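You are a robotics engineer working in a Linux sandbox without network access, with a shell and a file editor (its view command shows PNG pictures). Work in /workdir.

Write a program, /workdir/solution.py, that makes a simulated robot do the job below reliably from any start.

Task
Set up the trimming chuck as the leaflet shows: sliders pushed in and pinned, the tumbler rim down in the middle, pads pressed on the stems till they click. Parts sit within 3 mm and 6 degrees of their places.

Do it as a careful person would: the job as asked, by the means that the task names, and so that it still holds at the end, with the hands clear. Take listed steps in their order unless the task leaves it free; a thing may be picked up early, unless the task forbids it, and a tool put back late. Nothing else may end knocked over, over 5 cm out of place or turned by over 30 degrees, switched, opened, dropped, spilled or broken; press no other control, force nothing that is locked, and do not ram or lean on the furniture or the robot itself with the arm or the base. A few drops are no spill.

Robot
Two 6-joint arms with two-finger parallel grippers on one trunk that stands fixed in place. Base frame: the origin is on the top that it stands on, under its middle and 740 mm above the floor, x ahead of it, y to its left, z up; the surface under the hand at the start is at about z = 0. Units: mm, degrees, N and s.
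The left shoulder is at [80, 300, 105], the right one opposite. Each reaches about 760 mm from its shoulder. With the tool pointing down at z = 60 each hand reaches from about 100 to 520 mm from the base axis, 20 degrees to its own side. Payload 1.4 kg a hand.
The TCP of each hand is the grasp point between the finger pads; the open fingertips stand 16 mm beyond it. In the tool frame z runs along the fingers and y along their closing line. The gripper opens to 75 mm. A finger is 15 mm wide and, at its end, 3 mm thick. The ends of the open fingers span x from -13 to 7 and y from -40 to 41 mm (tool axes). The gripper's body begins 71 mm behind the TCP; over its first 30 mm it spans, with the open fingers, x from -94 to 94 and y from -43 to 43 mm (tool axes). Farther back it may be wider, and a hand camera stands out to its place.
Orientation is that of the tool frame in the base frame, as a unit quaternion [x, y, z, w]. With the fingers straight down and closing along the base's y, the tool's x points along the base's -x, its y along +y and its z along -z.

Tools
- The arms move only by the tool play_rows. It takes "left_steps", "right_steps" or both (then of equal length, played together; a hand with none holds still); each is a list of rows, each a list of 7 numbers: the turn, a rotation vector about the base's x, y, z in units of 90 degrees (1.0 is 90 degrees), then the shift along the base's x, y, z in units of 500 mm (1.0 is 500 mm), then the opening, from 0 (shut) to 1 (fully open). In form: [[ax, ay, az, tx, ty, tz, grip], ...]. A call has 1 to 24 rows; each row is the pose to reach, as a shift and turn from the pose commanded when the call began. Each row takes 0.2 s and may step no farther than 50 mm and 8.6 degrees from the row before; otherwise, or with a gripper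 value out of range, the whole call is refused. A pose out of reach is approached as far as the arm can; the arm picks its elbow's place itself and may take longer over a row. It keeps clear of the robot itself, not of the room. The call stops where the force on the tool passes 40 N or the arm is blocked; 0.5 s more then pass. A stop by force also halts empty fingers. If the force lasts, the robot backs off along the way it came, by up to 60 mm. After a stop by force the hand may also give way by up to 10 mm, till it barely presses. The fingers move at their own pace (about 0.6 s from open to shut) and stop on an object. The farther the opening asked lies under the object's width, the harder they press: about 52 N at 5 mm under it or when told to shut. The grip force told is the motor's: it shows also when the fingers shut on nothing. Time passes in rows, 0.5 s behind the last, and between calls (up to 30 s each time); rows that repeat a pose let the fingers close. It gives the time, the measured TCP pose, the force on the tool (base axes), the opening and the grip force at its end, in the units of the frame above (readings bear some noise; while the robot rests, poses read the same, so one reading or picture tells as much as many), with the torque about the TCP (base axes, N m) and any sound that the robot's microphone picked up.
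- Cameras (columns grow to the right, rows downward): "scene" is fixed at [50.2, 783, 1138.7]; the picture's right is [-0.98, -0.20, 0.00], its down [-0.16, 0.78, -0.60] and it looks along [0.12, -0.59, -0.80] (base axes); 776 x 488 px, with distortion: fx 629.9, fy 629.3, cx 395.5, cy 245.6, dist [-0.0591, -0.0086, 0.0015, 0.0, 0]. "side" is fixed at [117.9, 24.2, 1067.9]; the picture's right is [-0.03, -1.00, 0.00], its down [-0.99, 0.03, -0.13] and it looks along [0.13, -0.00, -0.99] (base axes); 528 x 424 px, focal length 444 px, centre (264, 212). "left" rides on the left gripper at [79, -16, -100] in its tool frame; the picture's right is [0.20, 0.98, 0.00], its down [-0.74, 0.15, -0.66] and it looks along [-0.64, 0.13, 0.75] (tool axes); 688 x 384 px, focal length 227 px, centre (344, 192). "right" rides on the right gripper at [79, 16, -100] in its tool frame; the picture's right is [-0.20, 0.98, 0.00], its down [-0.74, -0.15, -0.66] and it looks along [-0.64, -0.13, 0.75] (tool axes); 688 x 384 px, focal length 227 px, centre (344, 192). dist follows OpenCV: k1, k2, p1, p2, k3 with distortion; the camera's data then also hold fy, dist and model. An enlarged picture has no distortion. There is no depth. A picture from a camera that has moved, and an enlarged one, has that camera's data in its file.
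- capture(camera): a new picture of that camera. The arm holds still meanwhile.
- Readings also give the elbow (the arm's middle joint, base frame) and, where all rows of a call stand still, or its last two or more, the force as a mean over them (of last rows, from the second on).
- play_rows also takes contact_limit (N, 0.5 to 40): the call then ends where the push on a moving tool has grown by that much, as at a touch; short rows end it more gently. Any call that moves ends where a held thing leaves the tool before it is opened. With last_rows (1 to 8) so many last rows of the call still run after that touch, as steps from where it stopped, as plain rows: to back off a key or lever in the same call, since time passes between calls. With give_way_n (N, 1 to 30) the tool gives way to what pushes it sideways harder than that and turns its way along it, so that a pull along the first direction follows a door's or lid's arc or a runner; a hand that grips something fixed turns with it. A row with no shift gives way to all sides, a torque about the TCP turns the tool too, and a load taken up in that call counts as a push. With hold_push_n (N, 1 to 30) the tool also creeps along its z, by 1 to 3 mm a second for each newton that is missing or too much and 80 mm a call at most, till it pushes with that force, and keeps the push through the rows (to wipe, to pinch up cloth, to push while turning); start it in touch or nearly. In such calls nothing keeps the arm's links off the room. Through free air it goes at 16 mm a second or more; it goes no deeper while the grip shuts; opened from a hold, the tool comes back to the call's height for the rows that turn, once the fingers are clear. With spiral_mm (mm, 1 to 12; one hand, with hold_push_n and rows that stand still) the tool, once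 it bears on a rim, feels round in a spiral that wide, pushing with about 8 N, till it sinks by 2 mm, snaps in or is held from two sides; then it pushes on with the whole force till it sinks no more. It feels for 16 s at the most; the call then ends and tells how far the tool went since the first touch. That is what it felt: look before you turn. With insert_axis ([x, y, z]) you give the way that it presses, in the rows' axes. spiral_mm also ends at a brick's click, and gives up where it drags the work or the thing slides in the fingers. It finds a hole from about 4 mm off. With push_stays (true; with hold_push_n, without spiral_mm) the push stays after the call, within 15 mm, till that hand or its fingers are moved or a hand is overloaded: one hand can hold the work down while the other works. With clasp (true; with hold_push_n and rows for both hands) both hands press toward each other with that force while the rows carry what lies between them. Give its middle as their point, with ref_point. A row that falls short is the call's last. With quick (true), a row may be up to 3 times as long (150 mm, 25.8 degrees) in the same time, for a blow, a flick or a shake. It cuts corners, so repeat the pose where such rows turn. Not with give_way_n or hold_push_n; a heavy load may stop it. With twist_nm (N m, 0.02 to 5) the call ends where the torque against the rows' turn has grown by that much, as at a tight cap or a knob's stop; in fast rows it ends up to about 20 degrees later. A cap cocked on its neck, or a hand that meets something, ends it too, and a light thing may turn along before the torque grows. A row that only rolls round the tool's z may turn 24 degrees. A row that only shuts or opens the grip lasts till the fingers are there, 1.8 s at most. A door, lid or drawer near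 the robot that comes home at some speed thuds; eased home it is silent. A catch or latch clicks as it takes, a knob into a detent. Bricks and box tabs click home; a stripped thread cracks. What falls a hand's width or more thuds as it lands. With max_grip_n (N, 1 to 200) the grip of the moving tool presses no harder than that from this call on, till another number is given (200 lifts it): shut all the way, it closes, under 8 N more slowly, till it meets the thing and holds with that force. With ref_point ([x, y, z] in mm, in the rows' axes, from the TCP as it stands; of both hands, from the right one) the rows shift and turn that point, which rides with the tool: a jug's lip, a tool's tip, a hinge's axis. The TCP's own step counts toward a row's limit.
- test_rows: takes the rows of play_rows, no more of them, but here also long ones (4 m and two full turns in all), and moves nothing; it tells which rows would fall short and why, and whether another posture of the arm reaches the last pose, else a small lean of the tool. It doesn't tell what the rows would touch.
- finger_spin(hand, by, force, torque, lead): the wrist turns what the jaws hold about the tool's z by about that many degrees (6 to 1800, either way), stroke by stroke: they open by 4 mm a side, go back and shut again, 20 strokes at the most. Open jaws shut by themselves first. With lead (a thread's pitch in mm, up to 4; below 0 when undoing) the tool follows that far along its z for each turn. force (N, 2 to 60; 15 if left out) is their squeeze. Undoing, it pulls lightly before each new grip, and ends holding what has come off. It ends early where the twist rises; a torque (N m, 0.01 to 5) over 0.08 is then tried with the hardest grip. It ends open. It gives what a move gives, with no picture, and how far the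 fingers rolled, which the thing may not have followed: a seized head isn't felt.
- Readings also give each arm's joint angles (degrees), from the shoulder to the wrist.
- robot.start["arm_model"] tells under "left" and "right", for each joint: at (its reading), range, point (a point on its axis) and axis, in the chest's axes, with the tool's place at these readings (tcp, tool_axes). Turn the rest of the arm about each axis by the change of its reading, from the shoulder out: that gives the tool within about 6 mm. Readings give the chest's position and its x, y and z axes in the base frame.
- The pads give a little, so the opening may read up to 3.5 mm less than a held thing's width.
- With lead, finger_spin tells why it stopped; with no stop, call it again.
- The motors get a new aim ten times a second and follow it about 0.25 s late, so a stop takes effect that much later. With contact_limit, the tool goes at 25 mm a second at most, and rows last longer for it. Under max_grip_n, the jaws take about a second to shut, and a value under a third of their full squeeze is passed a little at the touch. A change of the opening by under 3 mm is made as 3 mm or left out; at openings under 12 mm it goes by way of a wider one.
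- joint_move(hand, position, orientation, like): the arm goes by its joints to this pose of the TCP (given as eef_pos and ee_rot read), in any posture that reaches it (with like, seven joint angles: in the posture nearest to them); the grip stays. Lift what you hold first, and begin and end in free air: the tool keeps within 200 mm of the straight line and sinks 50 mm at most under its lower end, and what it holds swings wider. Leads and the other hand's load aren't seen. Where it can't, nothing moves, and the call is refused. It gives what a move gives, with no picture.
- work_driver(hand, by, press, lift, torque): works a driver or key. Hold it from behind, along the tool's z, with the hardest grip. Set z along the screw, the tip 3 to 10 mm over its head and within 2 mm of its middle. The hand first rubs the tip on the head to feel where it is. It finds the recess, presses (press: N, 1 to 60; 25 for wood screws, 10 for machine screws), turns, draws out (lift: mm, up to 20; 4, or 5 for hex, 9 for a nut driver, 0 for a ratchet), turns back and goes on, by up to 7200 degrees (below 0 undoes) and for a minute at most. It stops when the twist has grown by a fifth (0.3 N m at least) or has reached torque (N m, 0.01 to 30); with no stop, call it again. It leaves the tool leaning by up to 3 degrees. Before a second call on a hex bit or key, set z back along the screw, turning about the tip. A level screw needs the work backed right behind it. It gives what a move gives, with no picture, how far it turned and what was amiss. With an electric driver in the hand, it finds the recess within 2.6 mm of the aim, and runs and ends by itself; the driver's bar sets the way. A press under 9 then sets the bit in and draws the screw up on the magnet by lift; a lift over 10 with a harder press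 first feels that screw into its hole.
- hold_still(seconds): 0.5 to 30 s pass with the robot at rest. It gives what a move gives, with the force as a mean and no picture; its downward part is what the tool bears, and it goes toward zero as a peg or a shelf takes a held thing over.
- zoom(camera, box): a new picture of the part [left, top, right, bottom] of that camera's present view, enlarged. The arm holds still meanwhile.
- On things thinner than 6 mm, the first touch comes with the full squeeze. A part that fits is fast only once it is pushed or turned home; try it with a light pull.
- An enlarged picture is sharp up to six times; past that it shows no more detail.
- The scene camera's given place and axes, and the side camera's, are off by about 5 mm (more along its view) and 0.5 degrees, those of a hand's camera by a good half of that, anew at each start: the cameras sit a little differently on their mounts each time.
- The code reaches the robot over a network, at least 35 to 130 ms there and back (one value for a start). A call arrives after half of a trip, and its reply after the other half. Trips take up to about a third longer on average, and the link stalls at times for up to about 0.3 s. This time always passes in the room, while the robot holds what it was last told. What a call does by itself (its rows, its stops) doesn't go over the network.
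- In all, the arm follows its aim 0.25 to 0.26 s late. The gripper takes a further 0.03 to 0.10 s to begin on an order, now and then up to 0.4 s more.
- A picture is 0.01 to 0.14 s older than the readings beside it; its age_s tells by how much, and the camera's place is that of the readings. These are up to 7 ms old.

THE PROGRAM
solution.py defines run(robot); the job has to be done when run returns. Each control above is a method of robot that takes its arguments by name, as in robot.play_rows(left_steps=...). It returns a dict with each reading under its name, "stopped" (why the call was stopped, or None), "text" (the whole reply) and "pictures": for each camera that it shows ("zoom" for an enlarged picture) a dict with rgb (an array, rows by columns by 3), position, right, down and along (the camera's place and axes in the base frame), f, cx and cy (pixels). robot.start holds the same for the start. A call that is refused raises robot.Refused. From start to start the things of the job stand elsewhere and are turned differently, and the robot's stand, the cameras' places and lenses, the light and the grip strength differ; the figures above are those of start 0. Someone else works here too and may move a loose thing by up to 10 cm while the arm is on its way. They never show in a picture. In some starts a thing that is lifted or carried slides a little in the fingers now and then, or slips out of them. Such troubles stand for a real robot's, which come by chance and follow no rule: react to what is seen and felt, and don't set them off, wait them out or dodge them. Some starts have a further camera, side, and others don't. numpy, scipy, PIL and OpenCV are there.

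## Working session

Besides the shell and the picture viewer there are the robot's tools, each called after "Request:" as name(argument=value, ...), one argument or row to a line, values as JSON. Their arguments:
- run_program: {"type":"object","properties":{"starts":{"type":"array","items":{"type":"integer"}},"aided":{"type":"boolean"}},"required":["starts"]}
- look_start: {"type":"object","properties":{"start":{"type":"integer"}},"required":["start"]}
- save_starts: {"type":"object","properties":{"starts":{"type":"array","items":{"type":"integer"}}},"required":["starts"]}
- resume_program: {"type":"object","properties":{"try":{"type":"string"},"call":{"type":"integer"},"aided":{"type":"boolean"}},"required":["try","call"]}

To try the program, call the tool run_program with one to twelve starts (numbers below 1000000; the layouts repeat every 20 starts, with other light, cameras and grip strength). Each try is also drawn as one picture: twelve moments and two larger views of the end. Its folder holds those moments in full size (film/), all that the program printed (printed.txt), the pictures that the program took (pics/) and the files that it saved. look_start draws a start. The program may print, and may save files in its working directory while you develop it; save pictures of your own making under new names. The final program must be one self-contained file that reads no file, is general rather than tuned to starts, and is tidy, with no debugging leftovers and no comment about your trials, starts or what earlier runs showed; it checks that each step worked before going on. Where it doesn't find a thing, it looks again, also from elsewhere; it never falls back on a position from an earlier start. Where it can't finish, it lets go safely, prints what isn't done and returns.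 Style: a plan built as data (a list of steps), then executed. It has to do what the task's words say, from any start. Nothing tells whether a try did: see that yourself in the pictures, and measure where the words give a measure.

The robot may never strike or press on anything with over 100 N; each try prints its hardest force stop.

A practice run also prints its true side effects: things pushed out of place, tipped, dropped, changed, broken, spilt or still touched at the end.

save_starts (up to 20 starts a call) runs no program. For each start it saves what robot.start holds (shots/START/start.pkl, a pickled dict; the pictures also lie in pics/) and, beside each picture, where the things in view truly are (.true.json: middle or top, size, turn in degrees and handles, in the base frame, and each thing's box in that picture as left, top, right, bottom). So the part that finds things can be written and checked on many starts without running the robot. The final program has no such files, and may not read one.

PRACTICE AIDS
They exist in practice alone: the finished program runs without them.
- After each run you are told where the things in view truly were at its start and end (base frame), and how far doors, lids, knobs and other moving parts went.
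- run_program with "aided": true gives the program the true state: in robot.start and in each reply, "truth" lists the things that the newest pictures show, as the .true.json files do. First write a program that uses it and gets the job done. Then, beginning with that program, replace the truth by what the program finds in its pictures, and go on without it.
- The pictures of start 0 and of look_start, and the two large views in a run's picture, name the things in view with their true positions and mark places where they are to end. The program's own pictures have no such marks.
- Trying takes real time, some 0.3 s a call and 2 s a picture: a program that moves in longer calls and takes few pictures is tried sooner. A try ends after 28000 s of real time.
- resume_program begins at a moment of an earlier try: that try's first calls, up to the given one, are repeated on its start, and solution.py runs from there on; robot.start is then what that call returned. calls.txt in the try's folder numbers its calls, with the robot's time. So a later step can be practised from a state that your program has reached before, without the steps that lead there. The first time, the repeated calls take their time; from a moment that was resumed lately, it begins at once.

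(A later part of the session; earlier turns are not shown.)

Request:
run_program(
  starts=[1],
)

```text
start 1: the program crashed; ended at 211 s after 137 calls; force stops 0; side effects: none; picture: runs/017_start1/film.png
truly, at the start (base frame, mm): jaw slider middle [488.0, 234.0, 26.0], turned -165.0 degrees; locking pin middle [445.0, 315.0, 30.0], turned -90.0 degrees; jaw stem middle [445.0, -125.0, 42.0], turned -90.0 degrees; jaw slider middle [360.0, 225.0, 26.0], turned 0.0 degrees; locking pin middle [390.0, 315.0, 30.0], turned -90.0 degrees; jaw stem middle [395.0, -125.0, 42.0], turned -90.0 degrees; jaw slider middle [244.0, 226.0, 26.0], turned 11.0 degrees; locking pin middle [335.0, 315.0, 30.0], turned -90.0 degrees; jaw stem middle [345.0, -125.0, 42.0], turned -90.0 degrees; upturned tumbler middle [175.0, -100.0, 43.0], turned 138.0 degrees; jaw pad middle [478.0, -255.0, 22.0], turned -180.0 degrees; jaw pad middle [315.0, -259.0, 22.0], turned -73.0 degrees; jaw pad middle [314.0, -205.0, 22.0], turned 90.0 degrees; chuck plate middle [355.0, 50.0, 28.0], turned -90.0 degrees; chuck board middle [355.0, 50.0, 14.0], turned -90.0 degrees; chuck leaflet middle [637.0, 82.0, 133.0], turned -91.0 degrees
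truly, at the end (base frame, mm): jaw slider middle [326.0, -1.0, 50.0], turned -121.0 degrees; locking pin middle [445.0, 315.0, 30.0], turned -90.0 degrees; jaw stem middle [445.0, -125.0, 42.0], turned -90.0 degrees; jaw slider middle [326.0, 101.0, 50.0], turned 121.0 degrees; locking pin middle [390.0, 315.0, 30.0], turned -90.0 degrees; jaw stem middle [395.0, -125.0, 42.0], turned -90.0 degrees; jaw slider middle [414.0, 50.0, 50.0], turned 0.0 degrees; locking pin middle [335.0, 315.0, 30.0], turned -90.0 degrees; jaw stem middle [345.0, -125.0, 42.0], turned -90.0 degrees; upturned tumbler middle [175.0, -100.0, 43.0], turned 138.0 degrees; jaw pad middle [478.0, -255.0, 22.0], turned -180.0 degrees; jaw pad middle [315.0, -259.0, 22.0], turned -73.0 degrees; jaw pad middle [314.0, -205.0, 22.0], turned 90.0 degrees; chuck plate middle [355.0, 50.0, 28.0], turned -90.0 degrees; chuck board middle [355.0, 50.0, 14.0], turned -90.0 degrees; orange t-shirt middle [364.0, 632.0, 32.0], its own corners (two of the hem, then the upper outer ends) [[359.0, 711.0, 1.0], [369.0, 639.0, 1.0], [266.0, 582.0, 1.0], [441.0, 687.0, 1.0]], the middle of its top edge [342.0, 548.0, 5.0], 21% lying open
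Traceback (most recent call last):
  File "solution.py", line 1807, in run
    try: main(Spy(robot))
         ~~~~^^^^^^^^^^^^
  File "solution.py", line 1820, in main
    if not cell.take(g): continue
           ~~~~~~~~~^^^
  File "solution.py", line 1706, in take
    raise Setback(f"the fingers didn't close on the {kind.name}")
<run_path>.Setback: the fingers didn't close on the pin
```

```bash
cd /workdir && grep -v '^   id' runs/017_start1/out.txt | cut -c1-130 | sed 's/  */ /g'
```

```text
fingers 0.98 [-1.59 0.98 1.7 ]
fingers 0.98 [ 0.11 -2.56 -2.1 ]
 search [ 40. -280. 24.] right 204 ['pad']
CK found 35 t=57 cpu=13
 take slider left 2 3.6021658699596886
 study slider [133.09 183.38 25.12] tilt 0 merit 0.90 first 0.90
 study slider [133.15 182.96 25.02] tilt 0 merit 0.93 first 0.93
 approach [-0.65 1. -0.57] [ 0.41 -1.77 4.82 -4.19 -1.21 -1.63]
 closed 22.9 59.8 [-1.21 0. -0.36]
 regard 0.96 413 [ 1.39 0.03 -0.41] [-0.17 -0.31 -0.13] trim [ 0.62 0.7 -0.19]
 approach [ 0.21 1.34 -0.17] [ 0.42 -1.3 3.95 -3.89 -1.25 -1.63]
 regard 0.98 420 [ 0.04 -0.01 -0.07] [-0.1 0.02 -0.08] trim [-0.9 -0.7 -0.42]
 approach [-0.75 -0.8 -1.2 ] [ 0.42 -1.25 3.87 -3.87 -1.24 -1.63]
 approach [0.07 0.08 0.41] [ 0.42 -1.25 3.87 -3.87 -1.24 -1.63]
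 slid [ 0.05 0.25 -0.68]
 press 5.0 N short -1.5 [ 0.14 0.25 -1.51] [-1.6, 1.8, 3.5] 0
 press 8.0 N short -3.5 [2. 2.84 0.1 ] [-2.2, -5.8, 2.4] 0
 regard 0.89 296 [ 0.05 -0.02 -0.07] [-0.02 -0.29 -0.08] trim [-0.17 0.18 0.39]
 held at [-0.25 0.66 -0.63]
 inspect 0.84 372 [-0.19 0.81 -0.94] 0.6 felt [-0.25 0.66 -0.63]
CK slider2 66 t=105 cpu=15
 take slider left 0 3.6614415606432122
 study slider [-110.81 175.03 25.08] tilt 0 merit 0.92 first 0.92
 study slider [-110.74 174.99 25.09] tilt 0 merit 0.92 first 0.92
 closed 22.9 60.1 [-1.11 0. -0.7 ]
 regard 0.99 402 [ 0.02 -0.02 -0.24] [-0.17 -0.37 -0.44] trim [ 0.37 0.9 -0.27]
 approach [-0.51 1.61 -1.17] [ 0.47 -2.78 6.67 -5.04 -1.23 -1.68]
 regard 0.99 403 [-0.05 -0.01 0.07] [-0.09 0.01 -0.03] trim [-0.63 -1.83 -0.1 ]
 approach [-0.2 -0.9 -0.54] [ 0.46 -2.63 6.4 -4.92 -1.22 -1.68]
 approach [ 0.11 -0.21 0.48] [ 0.46 -2.63 6.4 -4.92 -1.22 -1.68]
 slid [-0.09 0.03 0.29]
 press 5.0 N short -1.6 [-0.72 -0.27 -1.58] [-2.1, 0.9, 2.7] 0
 press 8.0 N short -4.6 [-4.57 -0.64 1.06] [5.0, -0.2, 0.7] 0
 regard 0.88 278 [ 0.04 -0.03 -0. ] [-0.09 0.11 0.24] trim [0.84 1.6 0.4 ]
 held at [-0.2 -0.07 -0.18]
 inspect 0.94 437 [-0.09 -0.25 -0.75] 0.4 felt [-0.2 -0.07 -0.18]
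CK slider0 95 t=146 cpu=17
 take slider left 1 3.627093990885255
 study slider [ 5.35 174.45 24.87] tilt 0 merit 0.91 first 0.91
 study slider [ 5.3 174.39 25.23] tilt 0 merit 0.92 first 0.92
 approach [-0.26 -1.23 0.05] [ 0.59 -0.79 2.6 -3.02 -1.18 -1.8 ]
 approach [-0.58 -1.06 -0.8 ] [ 0.59 -0.79 2.6 -3.02 -1.18 -1.8 ]
 closed 22.9 60.4 [ 1.09 0. -0.8 ]
 regard 0.96 405 [ 1.08 -0.03 -0.58] [-0.15 0.26 -0.03] trim [ 0.71 0.95 -0.66]
 approach [-0.27 0.17 -0.5 ] [ 0.52 -0.82 2.87 -3.28 -1.18 -1.72]
 regard 0.94 397 [ 0.03 -0.03 -0.04] [-0.01 -0.02 -0.02] trim [-0.74 -0.82 -0.31]
 approach [-0.56 0.84 -0.72] [ 0.52 -0.79 2.84 -3.28 -1.18 -1.72]
 approach [ 0.6 -0.56 0.16] [ 0.52 -0.79 2.84 -3.28 -1.18 -1.72]
 slid [ 0.67 -0.16 -0.99]
 press 5.0 N short -1.4 [ 0.65 -0.47 -1.43] [1.5, -0.8, 5.5] 0
 press 8.0 N short -2.5 [ 0.79 -2.47 1.05] [-3.3, 4.2, 0.7] 0
 regard 0.86 311 [ 0.03 0.03 -0.06] [-0.04 0.02 0.06] trim [0.18 0.59 0.28]
 held at [-0.18 -0.71 -0.51]
 inspect 0.87 430 [-0.24 -0.44 -0.88] 0.6 felt [-0.18 -0.71 -0.51]
CK slider1 127 t=195 cpu=18
 take pin left 0 4.4307380381399275
 study pin [-20.4 264.77 29.04] tilt 0 merit 0.90 first 0.90
 study pin [-19.91 264.85 28.98] tilt 0 merit 0.91 first 0.91
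 closed 25.5 59.8 [-0.51 0. -0.11]
```

```bash
cd /workdir; ls; ls src exp tools; wc -l src/*; cat build.sh
```

```text
build.sh
exp
pics
resume.txt
runs
shots
solution.py
src
start0
tools
v
exp:
base0.py
dbg_head.py
e1.py
e10.py
e11.py
e2.py
e3.py
e4.py
e5.py
e6.py
e7.py
e8.py
e9.py

src:
a_geo.py
b_fit.py
c_shapes.py
c_xparts.py
d_cal.py
e_find.py
f_arm.py
g_room.py
h_cell.py
i_plan.py
j_work.py

tools:
am.py
ba.py
cal.py
col.py
col2.py
cv.py
dbg.py
det.py
env.py
fi.py
gr.py
lay.py
mont.py
pl.py
rect.py
st1.py
st11.py
st2.py
st3.py
st4.py
st5.py
st6.py
st7.py
st8.py
st9.py
t1.py
t2.py
  138 src/a_geo.py
  349 src/b_fit.py
  125 src/c_shapes.py
  112 src/c_xparts.py
   83 src/d_cal.py
  181 src/e_find.py
  157 src/f_arm.py
   77 src/g_room.py
  261 src/h_cell.py
  124 src/i_plan.py
  143 src/j_work.py
 1750 total
#!/bin/bash
# build.sh EXP  -> dev solution with debug lines
cd /workdir; (cat src/a_geo.py; cat exp/dbg_head.py; cat $(ls src/*.py | grep -v a_geo); [ -n "$1" ] && cat exp/$1.py) > solution.py; python -c "import ast;ast.parse(open('solution.py').read())"
```

```bash
cd /workdir; cat src/a_geo.py src/b_fit.py src/c_shapes.py
```

```text
import copy
import functools
import itertools
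import math

import cv2
import numpy as np
from scipy.spatial import ConvexHull
from scipy.spatial.transform import Rotation

X, Y, Z = np.eye(3)
HERE = np.eye(4)


# ---------------------------------------------------------------- poses

def unit(v):
    v = np.asarray(v, float)
    return v / max(np.linalg.norm(v), 1e-12)


def turn(vector):
    """Rotation matrix of a rotation vector in radians."""
    return cv2.Rodrigues(np.asarray(vector, float))[0]


def about(axis, degrees):
    return turn(unit(axis) * math.radians(degrees))


def turn_vector(matrix):
    return Rotation.from_matrix(matrix[:3, :3]).as_rotvec()


def pose(rotation=None, place=(0, 0, 0)):
    out = np.eye(4)
    if rotation is not None:
        out[:3, :3] = rotation
    out[:3, 3] = place
    return out


def inverse(p):
    return pose(p[:3, :3].T, -p[:3, :3].T @ p[:3, 3])


def carry(p, points):
    return np.asarray(points, float) @ p[:3, :3].T + p[:3, 3]


def shifted(p, by):
    return pose(p[:3, :3], p[:3, 3] + by)


def apart(a, b):
    """Distance (mm) and angle (degrees) between two poses."""
    cosine = (np.trace(a[:3, :3].T @ b[:3, :3]) - 1) / 2
    return np.linalg.norm(a[:3, 3] - b[:3, 3]), math.degrees(math.acos(np.clip(cosine, -1, 1)))


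def between(a, b, share):
    rotation = turn(share * turn_vector(b[:3, :3] @ a[:3, :3].T)) @ a[:3, :3]
    return pose(rotation, a[:3, 3] + share * (b[:3, 3] - a[:3, 3]))


def angle(a, b):
    return math.degrees(math.acos(np.clip(unit(a) @ unit(b), -1, 1)))


def onto(a, b):
    """The least rotation that takes direction a to direction b."""
    axis = np.cross(unit(a), unit(b))
    if np.linalg.norm(axis) < 1e-9:
        axis = np.cross(a, X if abs(unit(a)[0]) < 0.9 else Y)
    return about(axis, angle(a, b))


# ---------------------------------------------------------------- arm kinematics
# Joints in radians: yaw, shoulder, elbow, wrist pitch, wrist swing, roll.

ARM_FOOT = {"left": np.array([60.0, 300.0, 105.0]), "right": np.array([60.0, -300.0, 105.0])}
SHOULDER_OUT, UPPER_ARM, FOREARM, WRIST_DROP = 20.0, 264.0, np.array([245.0, 0.0, 60.0]), 74.0
WRIST_TO_TCP = np.array([44.0, 0.0, 166.3])
TOOL_DOWN = np.diag([-1.0, 1.0, -1.0])
JOINT_RANGE = {"left": np.radians([[-173, 148], [-88, 118], [-88, 85], [-178, -2], [-88, 88], [-118, 118]]),
               "right": np.radians([[-148, 173], [-88, 118], [-88, 85], [-178, -2], [-88, 88], [-118, 118]])}


def links(side, q):
    """Points on the six joints' axes, these axes, and the tool's pose."""
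    r1 = turn(Z * q[0])
    r2 = r1 @ turn(Y * q[1])
    r3 = r2 @ turn(Y * q[2])
    r4 = r3 @ turn(Y * q[3])
    r5 = r4 @ turn(X * q[4])
    tool = r5 @ turn(Z * q[5]) @ TOOL_DOWN
    shoulder = ARM_FOOT[side] + r1[:, 0] * SHOULDER_OUT
    elbow = shoulder + r2[:, 2] * UPPER_ARM
    knuckle = elbow + r3 @ FOREARM
    wrist = knuckle - r4[:, 2] * WRIST_DROP
    points = np.array([ARM_FOOT[side], shoulder, elbow, knuckle, wrist, wrist])
    axes = np.array([Z, r1[:, 1], r1[:, 1], r1[:, 1], r4[:, 0], r5[:, 2]])
    return points, axes, pose(tool, wrist + tool @ WRIST_TO_TCP)


def tool_at(side, q):
    return links(side, q)[2]


def joints_for(side, p):
    """The elbow-up joint angles of a tool pose, or None beyond the arm's length."""
    wx, wy, wz = p[:3, 3] - p[:3, :3] @ WRIST_TO_TCP - ARM_FOOT[side]
    yaw = math.atan2(wy, wx)
    m = turn(-Z * yaw) @ p[:3, :3] @ TOOL_DOWN
    swing = math.asin(min(1.0, max(-1.0, -m[1, 2])))
    pitch, roll = math.atan2(m[0, 2], m[2, 2]), math.atan2(m[1, 0], m[1, 1])
    out = math.hypot(wx, wy) - SHOULDER_OUT + WRIST_DROP * math.sin(pitch)
    up = wz + WRIST_DROP * math.cos(pitch)
    span, fore = math.hypot(out, up), math.hypot(FOREARM[0], FOREARM[2])
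    if not 40 < span < UPPER_ARM + fore:
        return None
    shoulder = math.atan2(out, up) - math.acos((span ** 2 + UPPER_ARM ** 2 - fore ** 2) / (2 * span * UPPER_ARM))
    fore_lean = math.atan2(out - UPPER_ARM * math.sin(shoulder), up - UPPER_ARM * math.cos(shoulder))
    elbow = fore_lean - math.atan2(FOREARM[0], FOREARM[2]) - shoulder
    return np.array([yaw, shoulder, elbow, pitch - shoulder - elbow, swing, roll])


def slack(side, q):
    """Degrees by which the joint nearest to its end stays inside its range."""
    if q is None:
        return -99.0
    limits = JOINT_RANGE[side]
    return math.degrees(min((q - limits[:, 0]).min(), (limits[:, 1] - q).min()))


def hand_pose(place, heading, lean=0.0):
    """A tool pose with the camera behind the heading and the fingers leaning ahead by lean."""
    return pose(about(Z, heading) @ about(Y, -lean) @ TOOL_DOWN, place)


# ---------------------------------------------------------------- shapes

class Block:
    """A convex solid, given by its corners."""

    def __init__(self, corners):
        self.corners = np.asarray(corners, float)
        planes = ConvexHull(self.corners).equations
        self.planes = planes[np.unique(planes.round(5), axis=0, return_index=True)[1]]
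        self.middle = (self.corners.min(0) + self.corners.max(0)) / 2
        self.radius = np.linalg.norm(self.corners - self.middle, axis=1).max()

    def gap(self, points):
        """A lower bound of each point's distance; below zero inside."""
        return (points @ self.planes[:, :3].T + self.planes[:, 3]).max(-1)

    def hides(self, points, eye, grown=0.0):
        """Which points the block covers, seen from the eye."""
        rays = eye - points
        share = np.clip(((self.middle - points) * rays).sum(1) / (rays * rays).sum(1), 0, 1)
        near = np.linalg.norm(points + rays * share[:, None] - self.middle, axis=1) < self.radius + 2 * abs(grown)
        out = np.zeros(len(points), bool)
        if near.any():
            height = points[near] @ self.planes[:, :3].T + self.planes[:, 3] - grown
            rate = rays[near] @ self.planes[:, :3].T
            cross = -height / np.where(np.abs(rate) < 1e-9, 1e-9, rate)
            enter = np.where(rate <= -1e-9, cross, 0).max(1)
            leave = np.where(rate > -1e-9, cross, 1).min(1)
            out[near] = np.maximum(enter, 0) < np.minimum(leave, 1)
        return out


def box(x, y, z):
    return np.array(list(itertools.product(x, y, z)), float)


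def circle(radius, z, count=24, phase=0.0):
    a = np.radians(phase) + np.arange(count) * 2 * np.pi / count
    return np.c_[radius * np.cos(a), radius * np.sin(a), np.full(count, float(z))]


def loop(corners):
    return list(zip(corners, np.roll(corners, -1, 0)))


def box_edges(corners):
    return [(corners[i], corners[i | bit]) for i in range(8) for bit in (1, 2, 4) if not i & bit]


def skin(corners, spacing):
    """Points all over the convex solid with these corners."""
    points = []
    for face in corners[ConvexHull(corners).simplices]:
        count = int(np.linalg.norm(face - np.roll(face, 1, 0), axis=1).max() / spacing) + 1
        points += [np.array([i, j, count - i - j]) @ face / count for i in range(count + 1) for j in range(count + 1 - i)]
    points = np.vstack([corners, points])
    first = np.unique(np.floor(points / spacing), axis=0, return_index=True)[1]
    return points[np.union1d(first, np.arange(len(corners)))]


class Shape:
    """Convex blocks with the edges, drawn lines and round walls that a camera sees of them."""

    def __init__(self, blocks, edges=(), lines=(), walls=(), spacing=1.5):
        self.blocks = [Block(corners) for corners in blocks]
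        self.walls = walls
        self.spacing = spacing
        points, tangents, drawn = [np.zeros((0, 3))], [np.zeros((0, 3))], []
        for is_line, group in enumerate((edges, lines)):
            for a, b in group:
                a, b = np.asarray(a, float), np.asarray(b, float)
                count = max(1, int(np.linalg.norm(b - a) / spacing))
                points.append(a + np.outer((np.arange(count) + 0.5) / count, b - a))
                tangents.append(np.tile(unit(b - a), (count, 1)))
                drawn += [is_line] * count
        self.points, self.tangents = np.vstack(points), np.vstack(tangents)
        self.drawn = np.array(drawn, bool)
        self.corners = np.vstack([block.corners for block in self.blocks])
        self.ends = np.cumsum([len(block.corners) for block in self.blocks])
        self.middle = (self.corners.min(0) + self.corners.max(0)) / 2
        self.radius = np.linalg.norm(self.corners - self.middle, axis=1).max()

    def gap(self, points):
        return np.min([block.gap(points) for block in self.blocks], 0)

    def hides(self, points, eye, grown=0.0):
        out = np.zeros(len(points), bool)
        for block in self.blocks:
            out |= block.hides(points, eye, grown)
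        return out

    def outline(self, eye):
        """Points on all edges and on the limbs of the round walls, their tangents, and which are drawn lines."""
        points, tangents = [self.points], [self.tangents]
        out, bearing = max(math.hypot(eye[0], eye[1]), 1e-6), math.atan2(eye[1], eye[0])
        for r0, z0, r1, z1 in self.walls:
            cosine = (r0 + (r1 - r0) * (eye[2] - z0) / (z1 - z0)) / out
            if abs(cosine) < 0.98:
                count = max(2, int(abs(z1 - z0) / self.spacing * 1.5))
                for a in (bearing - math.acos(cosine), bearing + math.acos(cosine)):
                    low = np.array([r0 * math.cos(a), r0 * math.sin(a), z0])
                    high = np.array([r1 * math.cos(a), r1 * math.sin(a), z1])
                    points.append(low + np.outer((np.arange(count) + 0.5) / count, high - low))
                    tangents.append(np.tile(unit(high - low), (count, 1)))
        points = np.vstack(points)
        return points, np.vstack(tangents), np.r_[self.drawn, np.zeros(len(points) - len(self.drawn), bool)]


def turned_shape(sections, rims, spacing=1.0):
    """A body of revolution: each section is a convex profile of (radius, z), each rim a visible circle."""
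    blocks = [np.vstack([circle(r, z) for r, z in section]) for section in sections]
    edges = [edge for r, z in rims for edge in loop(circle(r, z, 48))]
    walls = [(*a, *b) for section in sections for a, b in zip(section, section[1:]) if b[1] - a[1] > 3]
    return Shape(blocks, edges, walls=walls, spacing=spacing)


# ---------------------------------------------------------------- pictures

class View:
    """A picture without distortion, its camera's pose, and the placed shapes that may stand in front."""

    def __init__(self, picture):
        self.f, self.cx, self.cy = picture["f"], picture["cx"] - 0.5, picture["cy"] - 0.5
        self.rgb = np.ascontiguousarray(picture["rgb"])
        if picture.get("dist") is not None:
            lens = np.array([[self.f, 0, self.cx], [0, picture.get("fy", self.f), self.cy], [0, 0, 1]])
            plain = np.array([[self.f, 0, self.cx], [0, self.f, self.cy], [0, 0, 1]])
            self.rgb = cv2.undistort(self.rgb, lens, np.asarray(picture["dist"], float), None, plain)
        u, _, vt = np.linalg.svd(np.array([picture["right"], picture["down"], picture["along"]]).T)
        self.camera = pose(u @ vt, picture["position"])
        self.height, self.width = self.rgb.shape[:2]
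        self.screens, self.hand = [], None
        self.cast = np.zeros(2)
        self.layers = {}

    def behind(self, *screens):
        """The same picture with other things in front."""
        view = copy.copy(self)
        view.screens = list(screens)
        return view

    def around(self, point, radius, size):
        """A small square view, as if the camera were turned to a point and showed so many mm round it."""
        small = copy.copy(self)
        sight = point - self.camera[:3, 3]
        small.camera = pose(onto(self.camera[:3, 2], sight) @ self.camera[:3, :3], self.camera[:3, 3])
        small.f, small.cx, small.cy = size / 2 * np.linalg.norm(sight) / radius, (size - 1) / 2, (size - 1) / 2
        small.width, small.height, small.layers = size, size, {}
        pixels = self.project(small.camera[:3, 3] + small.rays(np.dstack(np.meshgrid(np.arange(size), np.arange(size)))))
        small.rgb, small.valid = sample(self.smooth() if self.f > 1.5 * small.f else self.rgb, pixels), self.inside(pixels, 0)
        return small

    def smooth(self):
        if "smooth" not in self.layers:
            self.layers["smooth"] = cv2.GaussianBlur(self.rgb.astype(np.float32), (0, 0), 0.7)
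        return self.layers["smooth"]

    def project(self, points):
        local = carry(inverse(self.camera), points)
        depth = np.maximum(local[..., 2:], 1e-3)
        return local[..., :2] / depth * self.f + (self.cx, self.cy)

    def rays(self, pixels):
        flat = (np.asarray(pixels, float) - (self.cx, self.cy)) / self.f
        return np.concatenate([flat, np.ones_like(flat[..., :1])], -1) @ self.camera[:3, :3].T

    def at_height(self, pixels, z):
        rays = self.rays(pixels)
        return self.camera[:3, 3] + rays * ((z - self.camera[2, 3]) / np.minimum(rays[..., 2:], -1e-3))

    def inside(self, pixels, border=2):
        return ((pixels >= border) & (pixels < (self.width - 1 - border, self.height - 1 - border))).all(-1)

    def shows(self, points, border=2):
        """Which points lie in the picture with nothing known in front of them."""
        seen = self.inside(self.project(points), border)
        for shape, at, grown in self.screens:
            back = inverse(at)
            seen[seen] = ~shape.hides(carry(back, points[seen]), carry(back, self.camera[:3, 3]), grown)
        return seen

    def silhouette(self, shape, at):
        mask = np.zeros((self.height, self.width), np.uint8)
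        pixels = (np.clip(self.project(carry(at, shape.corners)), -4000, 4000) * 4).astype(np.int32)
        for corners in np.split(pixels, shape.ends[:-1]):
            cv2.fillConvexPoly(mask, cv2.convexHull(corners), 1, shift=2)
        return mask


def sample(image, pixels):
    flat = np.ascontiguousarray(pixels.reshape(len(pixels), -1, 2), np.float32)
    values = cv2.remap(image, flat, None, cv2.INTER_LINEAR, borderMode=cv2.BORDER_REPLICATE)
    return values.reshape(pixels.shape[:-1] + image.shape[2:])


# ---------------------------------------------------------------- fitting shapes to edges

def seen_outline(shape, at, view):
    """The part of a shape's outline that a view shows, in the shape's own frame."""
    eye = carry(inverse(at), view.camera[:3, 3])
    points, tangents, drawn = shape.outline(eye)
    seen = view.shows(carry(at, points), 4)
    seen[seen] = ~shape.hides(points[seen], eye, -0.12)
    return points[seen], tangents[seen], drawn[seen]


def find_edges(view, points, tangents, drawn, reach):
    """Looks across each model edge for edges in the picture: gives pixel, normal, and the best offsets and strengths."""
    pixels = view.project(points)
    along = view.project(points + 0.1 * tangents) - pixels
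    along /= np.maximum(np.linalg.norm(along, axis=1, keepdims=True), 1e-9)
    normals = np.c_[-along[:, 1], along[:, 0]]
    steps = np.arange(-int(reach) - 3, int(reach) + 4)
    grid = (pixels[:, None, None] + normals[:, None, None] * steps[None, :, None, None]
            + along[:, None, None] * np.array([-2.0, -1, 0, 1, 2])[None, None, :, None])
    profile = sample(view.smooth(), grid).mean(2)
    light = 60 + profile.mean((1, 2))[:, None]
    step = np.linalg.norm(profile[:, 3:-1] - profile[:, 1:-3], axis=2)
    grey = profile.mean(2)
    line = np.maximum(grey[:, 4:] + grey[:, :-4] - 2 * grey[:, 2:-2], 0)
    response = np.where(drawn[:, None], line, step) * 120 / light
    before, middle, after = response[:, :-2], response[:, 1:-1], response[:, 2:]
    peaks = np.where((middle >= before) & (middle > after), middle, 0)
    offsets = steps[3:-3] + 0.5 * (before - after) / np.minimum(before + after - 2 * middle, -1e-6)
    best = np.argsort(-peaks, axis=1)[:, :3]
    return pixels, normals, np.take_along_axis(offsets, best, 1), np.take_along_axis(peaks, best, 1)


def moved(at, step, pivot):
    """A pose after a turn step[:3] about the pivot and a shift step[3:]."""
    rotation = turn(step[:3])
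    return pose(rotation @ at[:3, :3], pivot + rotation @ (at[:3, 3] - pivot) + step[3:])


def belief(degrees, mm, axes=None):
    """Information matrix of a pose whose turns and shifts along the given axes are known so well."""
    spread = np.r_[np.radians(np.broadcast_to(degrees, 3)), np.broadcast_to(mm, 3)]
    frame = np.kron(np.eye(2), np.eye(3) if axes is None else axes)
    return frame @ np.diag(spread ** -2.0) @ frame.T


class Fit:
    """A fitted pose, the share of its outline that the pictures confirm, and how well they fix it."""

    def __init__(self, at, support=0.0, count=0, information=None):
        self.at, self.support, self.count, self.information = at, support, count, information


def edge_terms(view, points, normals, pivot):
    """Change of each point's pixel along its normal for a turn about the pivot and a shift."""
    local = carry(inverse(view.camera), points)
    pull = np.c_[normals, -(normals * local[:, :2]).sum(1) / local[:, 2]] * (view.f / local[:, 2:])
    pull = pull @ view.camera[:3, :3].T
    return np.c_[np.cross(points - pivot, pull), pull]


def fit_edges(shape, at, views, prior, reaches, pivot=None, expected=None):
    """Moves a shape till its outline lies on the pictures' edges; reaches are the search widths in pixels."""
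    expected = at if expected is None else expected
    anchor = carry(inverse(at), carry(at, shape.middle) if pivot is None else pivot)
    result = Fit(at)
    for reach in reaches:
        found = []
        for view in views:
            points, tangents, drawn = seen_outline(shape, at, view)
            if len(points) >= 5:
                found.append((view, points, *find_edges(view, carry(at, points), tangents @ at[:3, :3].T, drawn, reach)))
        if not found:
            return Fit(at)
        for width in reach * np.array([0.8, 0.6, 0.45, 0.35, 0.35]):
            centre = carry(at, anchor)
            information, pull, confirmed = np.zeros((6, 6)), np.zeros(6), []
            for view, points, pixels, normals, offsets, strengths in found:
                placed = carry(at, points)
                misses = offsets - ((view.project(placed) - pixels) * normals).sum(1)[:, None]
                trust = strengths ** 2 / (strengths ** 2 + 100) / (1 + (misses / width) ** 2) ** 2
                pick = trust.argmax(1)[:, None]
                miss, weight, strength = (np.take_along_axis(a, pick, 1)[:, 0] for a in (misses, trust, strengths))
                terms = edge_terms(view, placed, normals, centre)
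                weight = weight / (1.0 + width ** 2)
                information += (terms * weight[:, None]).T @ terms
                pull += terms.T @ (weight * miss)
                confirmed.append((np.abs(miss) < max(1.0, view.f / 700)) & (strength > 5))
            drift = np.r_[turn_vector(at[:3, :3] @ expected[:3, :3].T), centre - carry(expected, anchor)]
            at = moved(at, np.linalg.solve(information + prior, pull - prior @ drift), centre)
        confirmed = np.concatenate(confirmed)
        result = Fit(at, confirmed.mean(), int(confirmed.sum()), information)
    return result


# ---------------------------------------------------------------- searching pictures

def in_batches(score, poses, points):
    """Scores for many poses of a set of points."""
    poses = np.asarray(poses)
    return np.concatenate([score(points @ batch[:, :3, :3].transpose(0, 2, 1) + batch[:, None, :3, 3])
                           for batch in np.array_split(poses, len(poses) // 500 + 1)])


def shade_match(view, shaded, poses):
    """How well light and dark in the picture go with those of shaded points at each of the poses."""
    points, shades = shaded
    if "shades" not in view.layers:
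        grey = np.log(cv2.GaussianBlur(view.rgb.mean(2, dtype=np.float32), (0, 0), 2) + 20)
        free = 1 - np.max([view.silhouette(shape, at) for shape, at, _ in view.screens], 0)
        view.layers["shades"] = np.dstack([grey, np.pad(free[2:-2, 2:-2], 2)]).astype(np.float32)

    def score(placed):
        grey, free = np.moveaxis(sample(view.layers["shades"], view.project(placed)), -1, 0)
        count = free.sum(1, keepdims=True) + 1e-3
        a, b = (free * (v - (v * free).sum(1, keepdims=True) / count) for v in (grey, shades))
        return (a * b).sum(1) / np.sqrt(((a * a).sum(1) + 0.02 * count[:, 0]) * (b * b).sum(1) + 1) * free.mean(1) ** 0.5

    return in_batches(score, poses, points)


def edge_match(view, shape, poses):
    """How strong the picture's edges are along a shape's edges at each of some poses that differ little."""
    grey = cv2.GaussianBlur(np.log(view.rgb.mean(2, dtype=np.float32) + 20), (0, 0), 2)
    slopes = np.dstack(np.gradient(grey)[::-1])
    points, tangents = shape.points[::3], shape.tangents[::3]
    along = view.project(carry(poses[0], points + 0.1 * tangents)) - view.project(carry(poses[0], points))
    normals = np.c_[-along[:, 1], along[:, 0]] / np.linalg.norm(along, axis=1, keepdims=True)

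    def score(placed):
        pixels = view.project(placed)
        strength = abs((sample(slopes, pixels) * normals).sum(-1)) * view.inside(pixels)
        return (strength / (strength + 0.02)).mean(1)

    return in_batches(score, poses, points)


def climb(score, at, pivot, degrees, mm):
    """The best-scoring pose near a first guess, by drawing poses in ever narrower clouds."""
    chance = np.random.default_rng(0)
    spread = np.r_[np.radians(np.broadcast_to(degrees, 3)), np.broadcast_to(mm, 3)]
    mean, cloud = np.zeros(6), np.eye(6)
    for _ in range(8):
        steps = chance.multivariate_normal(mean, cloud, 200)
        scores = score([moved(at, step * spread, pivot) for step in steps]) - 0.002 * (steps ** 2).sum(1)
        best = steps[np.argsort(-scores)[:20]]
        mean, cloud = best.mean(0), 1.4 * np.cov(best.T) + 0.002 * np.eye(6)
    return moved(at, mean * spread, pivot)


def flat_poses(xs, ys, yaws):
    return [pose(rotation, (x, y, 0)) for rotation in (about(Z, yaw) for yaw in yaws) for x in xs for y in ys]


# ---------------------------------------------------------------- the fixture
# Every place below is in the fixture's frame: on the table under the plate's middle, x along a channel.

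BOARD_TOP, PLATE_TOP, CHANNEL_FLOOR = 12.0, 28.0, 35.8
CHANNELS = [pose(about(Z, 120 * k)) for k in range(3)]
BOARD_HALF = np.array([139.2, 308.7])


def fixture_shape():
    board = box(BOARD_HALF[0] * np.array([-1, 1]), BOARD_HALF[1] * np.array([-1, 1]), (0, 11.8))
    racks = [box((-39.8, 109.4), (251.8, 277.9), (12, 27.8)), box((-25.9, 105.9), (-190.7, -158.9), (12, 25.7))]
    plate = np.vstack([circle(120, 12, 32), circle(120, 27, 32), circle(119, PLATE_TOP, 32)])
    blocks = [board, plate] + racks
    edges = [edge for edge in box_edges(board) if edge[0][2] > 1] + box_edges(racks[0]) + box_edges(racks[1])
    for radius, z in ((120, 27), (119, PLATE_TOP), (31.9, 39.9), (30.4, 39.9)):
        edges += loop(circle(radius, z, 64))
    lane = [box((32, 116.8), (-21, 21), (PLATE_TOP, CHANNEL_FLOOR))]
    lane_edges = [((116.8, -21, PLATE_TOP), (116.8, 21, PLATE_TOP)), ((116.8, -15.4, 35.8), (116.8, 15.4, 35.8))]
    lane_edges += loop(circle(3.5, CHANNEL_FLOOR, 12) + [74, 0, 0])
    for s in (-1, 1):
        wall = [(15.4 * s, 35.8), (18 * s, 40.4), (21 * s, 40.4), (21 * s, PLATE_TOP)]
        lane += [np.array([(x, y, z) for x in (60, 116.8) for y, z in wall]),
                 box((32, 60), (15.4 * s, 21 * s), (35.8, 40.4)), box((32, 60), (11.8 * s, 21 * s), (40.4, 43.5))]
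        lane_edges += [((60 if z > PLATE_TOP else 32, y, z), (116.8, y, z)) for y, z in wall]
        lane_edges += [((116.8, 21 * s, PLATE_TOP), (116.8, 21 * s, 40.4)), ((32, 21 * s, PLATE_TOP), (32, 21 * s, 43.5))]
        lane_edges += loop(np.array([(32, 11.8 * s, 43.5), (60, 11.8 * s, 43.5), (60, 21 * s, 43.5), (32, 21 * s, 43.5)]))
    for channel in CHANNELS:
        blocks += [carry(channel, block) for block in lane]
        edges += [carry(channel, edge) for edge in lane_edges]
    lines = [edge for radius in (50, 70, 90, 110) for edge in loop(circle(radius, 28.1, 28))]
    return Shape(blocks, edges, lines, spacing=2.9)


def plate_shades():
    """Points on and round the plate, and how light each looks."""
    points = np.vstack([circle(r, PLATE_TOP, count, 7) for r, count in
                        ((15, 6), (46, 24), (64, 36), (82, 48), (98, 48), (111, 48), (127, 48), (135, 48))])
    lanes = [carry(inverse(channel), points) for channel in CHANNELS]
    in_lane = np.any([(lane[:, 0] > 32) & (abs(lane[:, 1]) < 21) for lane in lanes], 0)
    on_board = np.hypot(points[:, 0], points[:, 1]) > 120
    points[:, 2] = np.select([on_board, in_lane], [BOARD_TOP, CHANNEL_FLOOR], PLATE_TOP)
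    return points, np.select([on_board, in_lane], [0.2, 0.0], 1.0)


FIXTURE = fixture_shape()
PLATE_SHADES = plate_shades()
RING = Shape([np.vstack([circle(32, PLATE_TOP, 16), circle(32, 40, 16)])])
TABLE = Shape([box((-900, 900), (-1200, 1200), (-40, 0))])
CAMERA_POLE = Shape([np.vstack([circle(60, 0, 12), circle(60, 500, 12)])])
ARM_BASE = Shape([np.vstack([circle(55, 0, 12), circle(55, 150, 12)]), box((-45, 45), (-110, 110), (0, 22))])


# ---------------------------------------------------------------- the leaflet
# Its origin is the middle of the sheet's foot; the sheet leans back along x.

def on_sheet(across, up):
    return np.stack(np.broadcast_arrays(0.469 * np.asarray(up), 210.0 - across, 0.883 * np.asarray(up) + 1), -1)


DRAWINGS = [(58.5 + 101 * k, 192, 34, 0.5 if k else 0.3) for k in range(4)] + [
    (58.5, 54, 34, 0.6), (159.5, 51, 34, 0.6), (260.5, 68, 34, 0.1), (361.5, 66, 46, 0.0)]


def leaflet_shape():
    sheet = on_sheet(np.array([0, 420, 420, 0]), [0, 0, 297, 297])
    lines = [on_sheet(np.array([8, 412]), up) for up in (8, 138.5, 269)]
    lines += [on_sheet(8 + 101 * k, [8, 269]) for k in range(5)]
    return Shape([np.vstack([sheet, sheet[:2] + [193, 0, 0]])], loop(sheet), lines, spacing=4)


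def leaflet_shades():
    """Points on the sheet and on the table before it, and how light each looks."""
    across, up = (a.ravel() for a in np.meshgrid(np.arange(5, 420, 14.0), np.arange(4, 240, 14.0)))
    shades = np.ones(len(up))
    for x, y, height, shade in DRAWINGS:
        shades[np.hypot((across - x) / 46, (up - y) / height) < 1] = shade
    table = np.array(list(itertools.product((-4, -10), np.arange(-205, 210, 10.0), (0,))))
    return np.vstack([on_sheet(across, up), table]), np.r_[shades, np.full(len(table), 0.5)]


LEAFLET = leaflet_shape()
LEAFLET_SHADES = leaflet_shades()


# ---------------------------------------------------------------- the hand, in its tool frame

FULL_OPENING, FINGERTIP = 75.0, 16.3
FINGER_SECTIONS = [(FINGERTIP, -4.4, 0, 2.7), (-11, -29, 0.8, 7.6), (-40, -58, 2.4, 20), (-54, -95, 3, 28), (-70, -95, 3, 30)]
FINGER = [np.vstack([box((back, 7), (inner, outer), (z,)) for z, back, inner, outer in pair])
          for pair in zip(FINGER_SECTIONS, FINGER_SECTIONS[1:])]
PALM = [box((-95, 8), (-48, 48), (-108, -70)), np.vstack([circle(32, z, 8) - [44, 0, 0] for z in (-108, -150)])]


def on_both_fingers(points, opening):
    points = np.asarray(points, float) + [0, opening / 2, 0]
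    return [points, points * [1, -1, 1]]


@functools.lru_cache(None)
def hand_shape(opening):
    return Shape([block for section in FINGER for block in on_both_fingers(section, opening)] + PALM)


def open_fingers():
    """The outline that a hand's camera sees of its fully open fingers."""
    outline = [(7, 22.97, -48), (7, 7.63, -11.1), (7, 2.72, FINGERTIP), (7, 0, FINGERTIP), (-4.4, 0, FINGERTIP),
               (-19, 0.11, 0), (-39.4, 1.62, -22), (-57.9, 3.0, -40)]
    edges = [edge for finger in on_both_fingers(outline, FULL_OPENING) for edge in zip(finger, finger[1:])]
    return Shape([box((-1, 1), (-1, 1), (200, 201))], edges, spacing=0.75)


OPEN_FINGERS = open_fingers()
FINGER_SKIN = np.vstack([skin(section, 3.5 if k == 0 else 8) for k, section in enumerate(FINGER)])
PALM_SKIN = np.vstack([skin(block, 12) for block in PALM])
CAMERA_SKIN = np.vstack([skin(box((66, 99), (-31, 0), (-124, -90)), 12), np.linspace((-15, 0, -135), (70, -16, -115), 8)])


@functools.lru_cache(None)
def hand_skin(side, opening):
    """Points all over a hand, and the room that each needs round it."""
    camera = CAMERA_SKIN * [1, 1 if side == "left" else -1, 1]
    points = np.vstack(on_both_fingers(FINGER_SKIN, opening) + [PALM_SKIN, camera])
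    return points, np.interp(points[:, 2], [-70, -11, FINGERTIP], [7, 2.5, 1])
```

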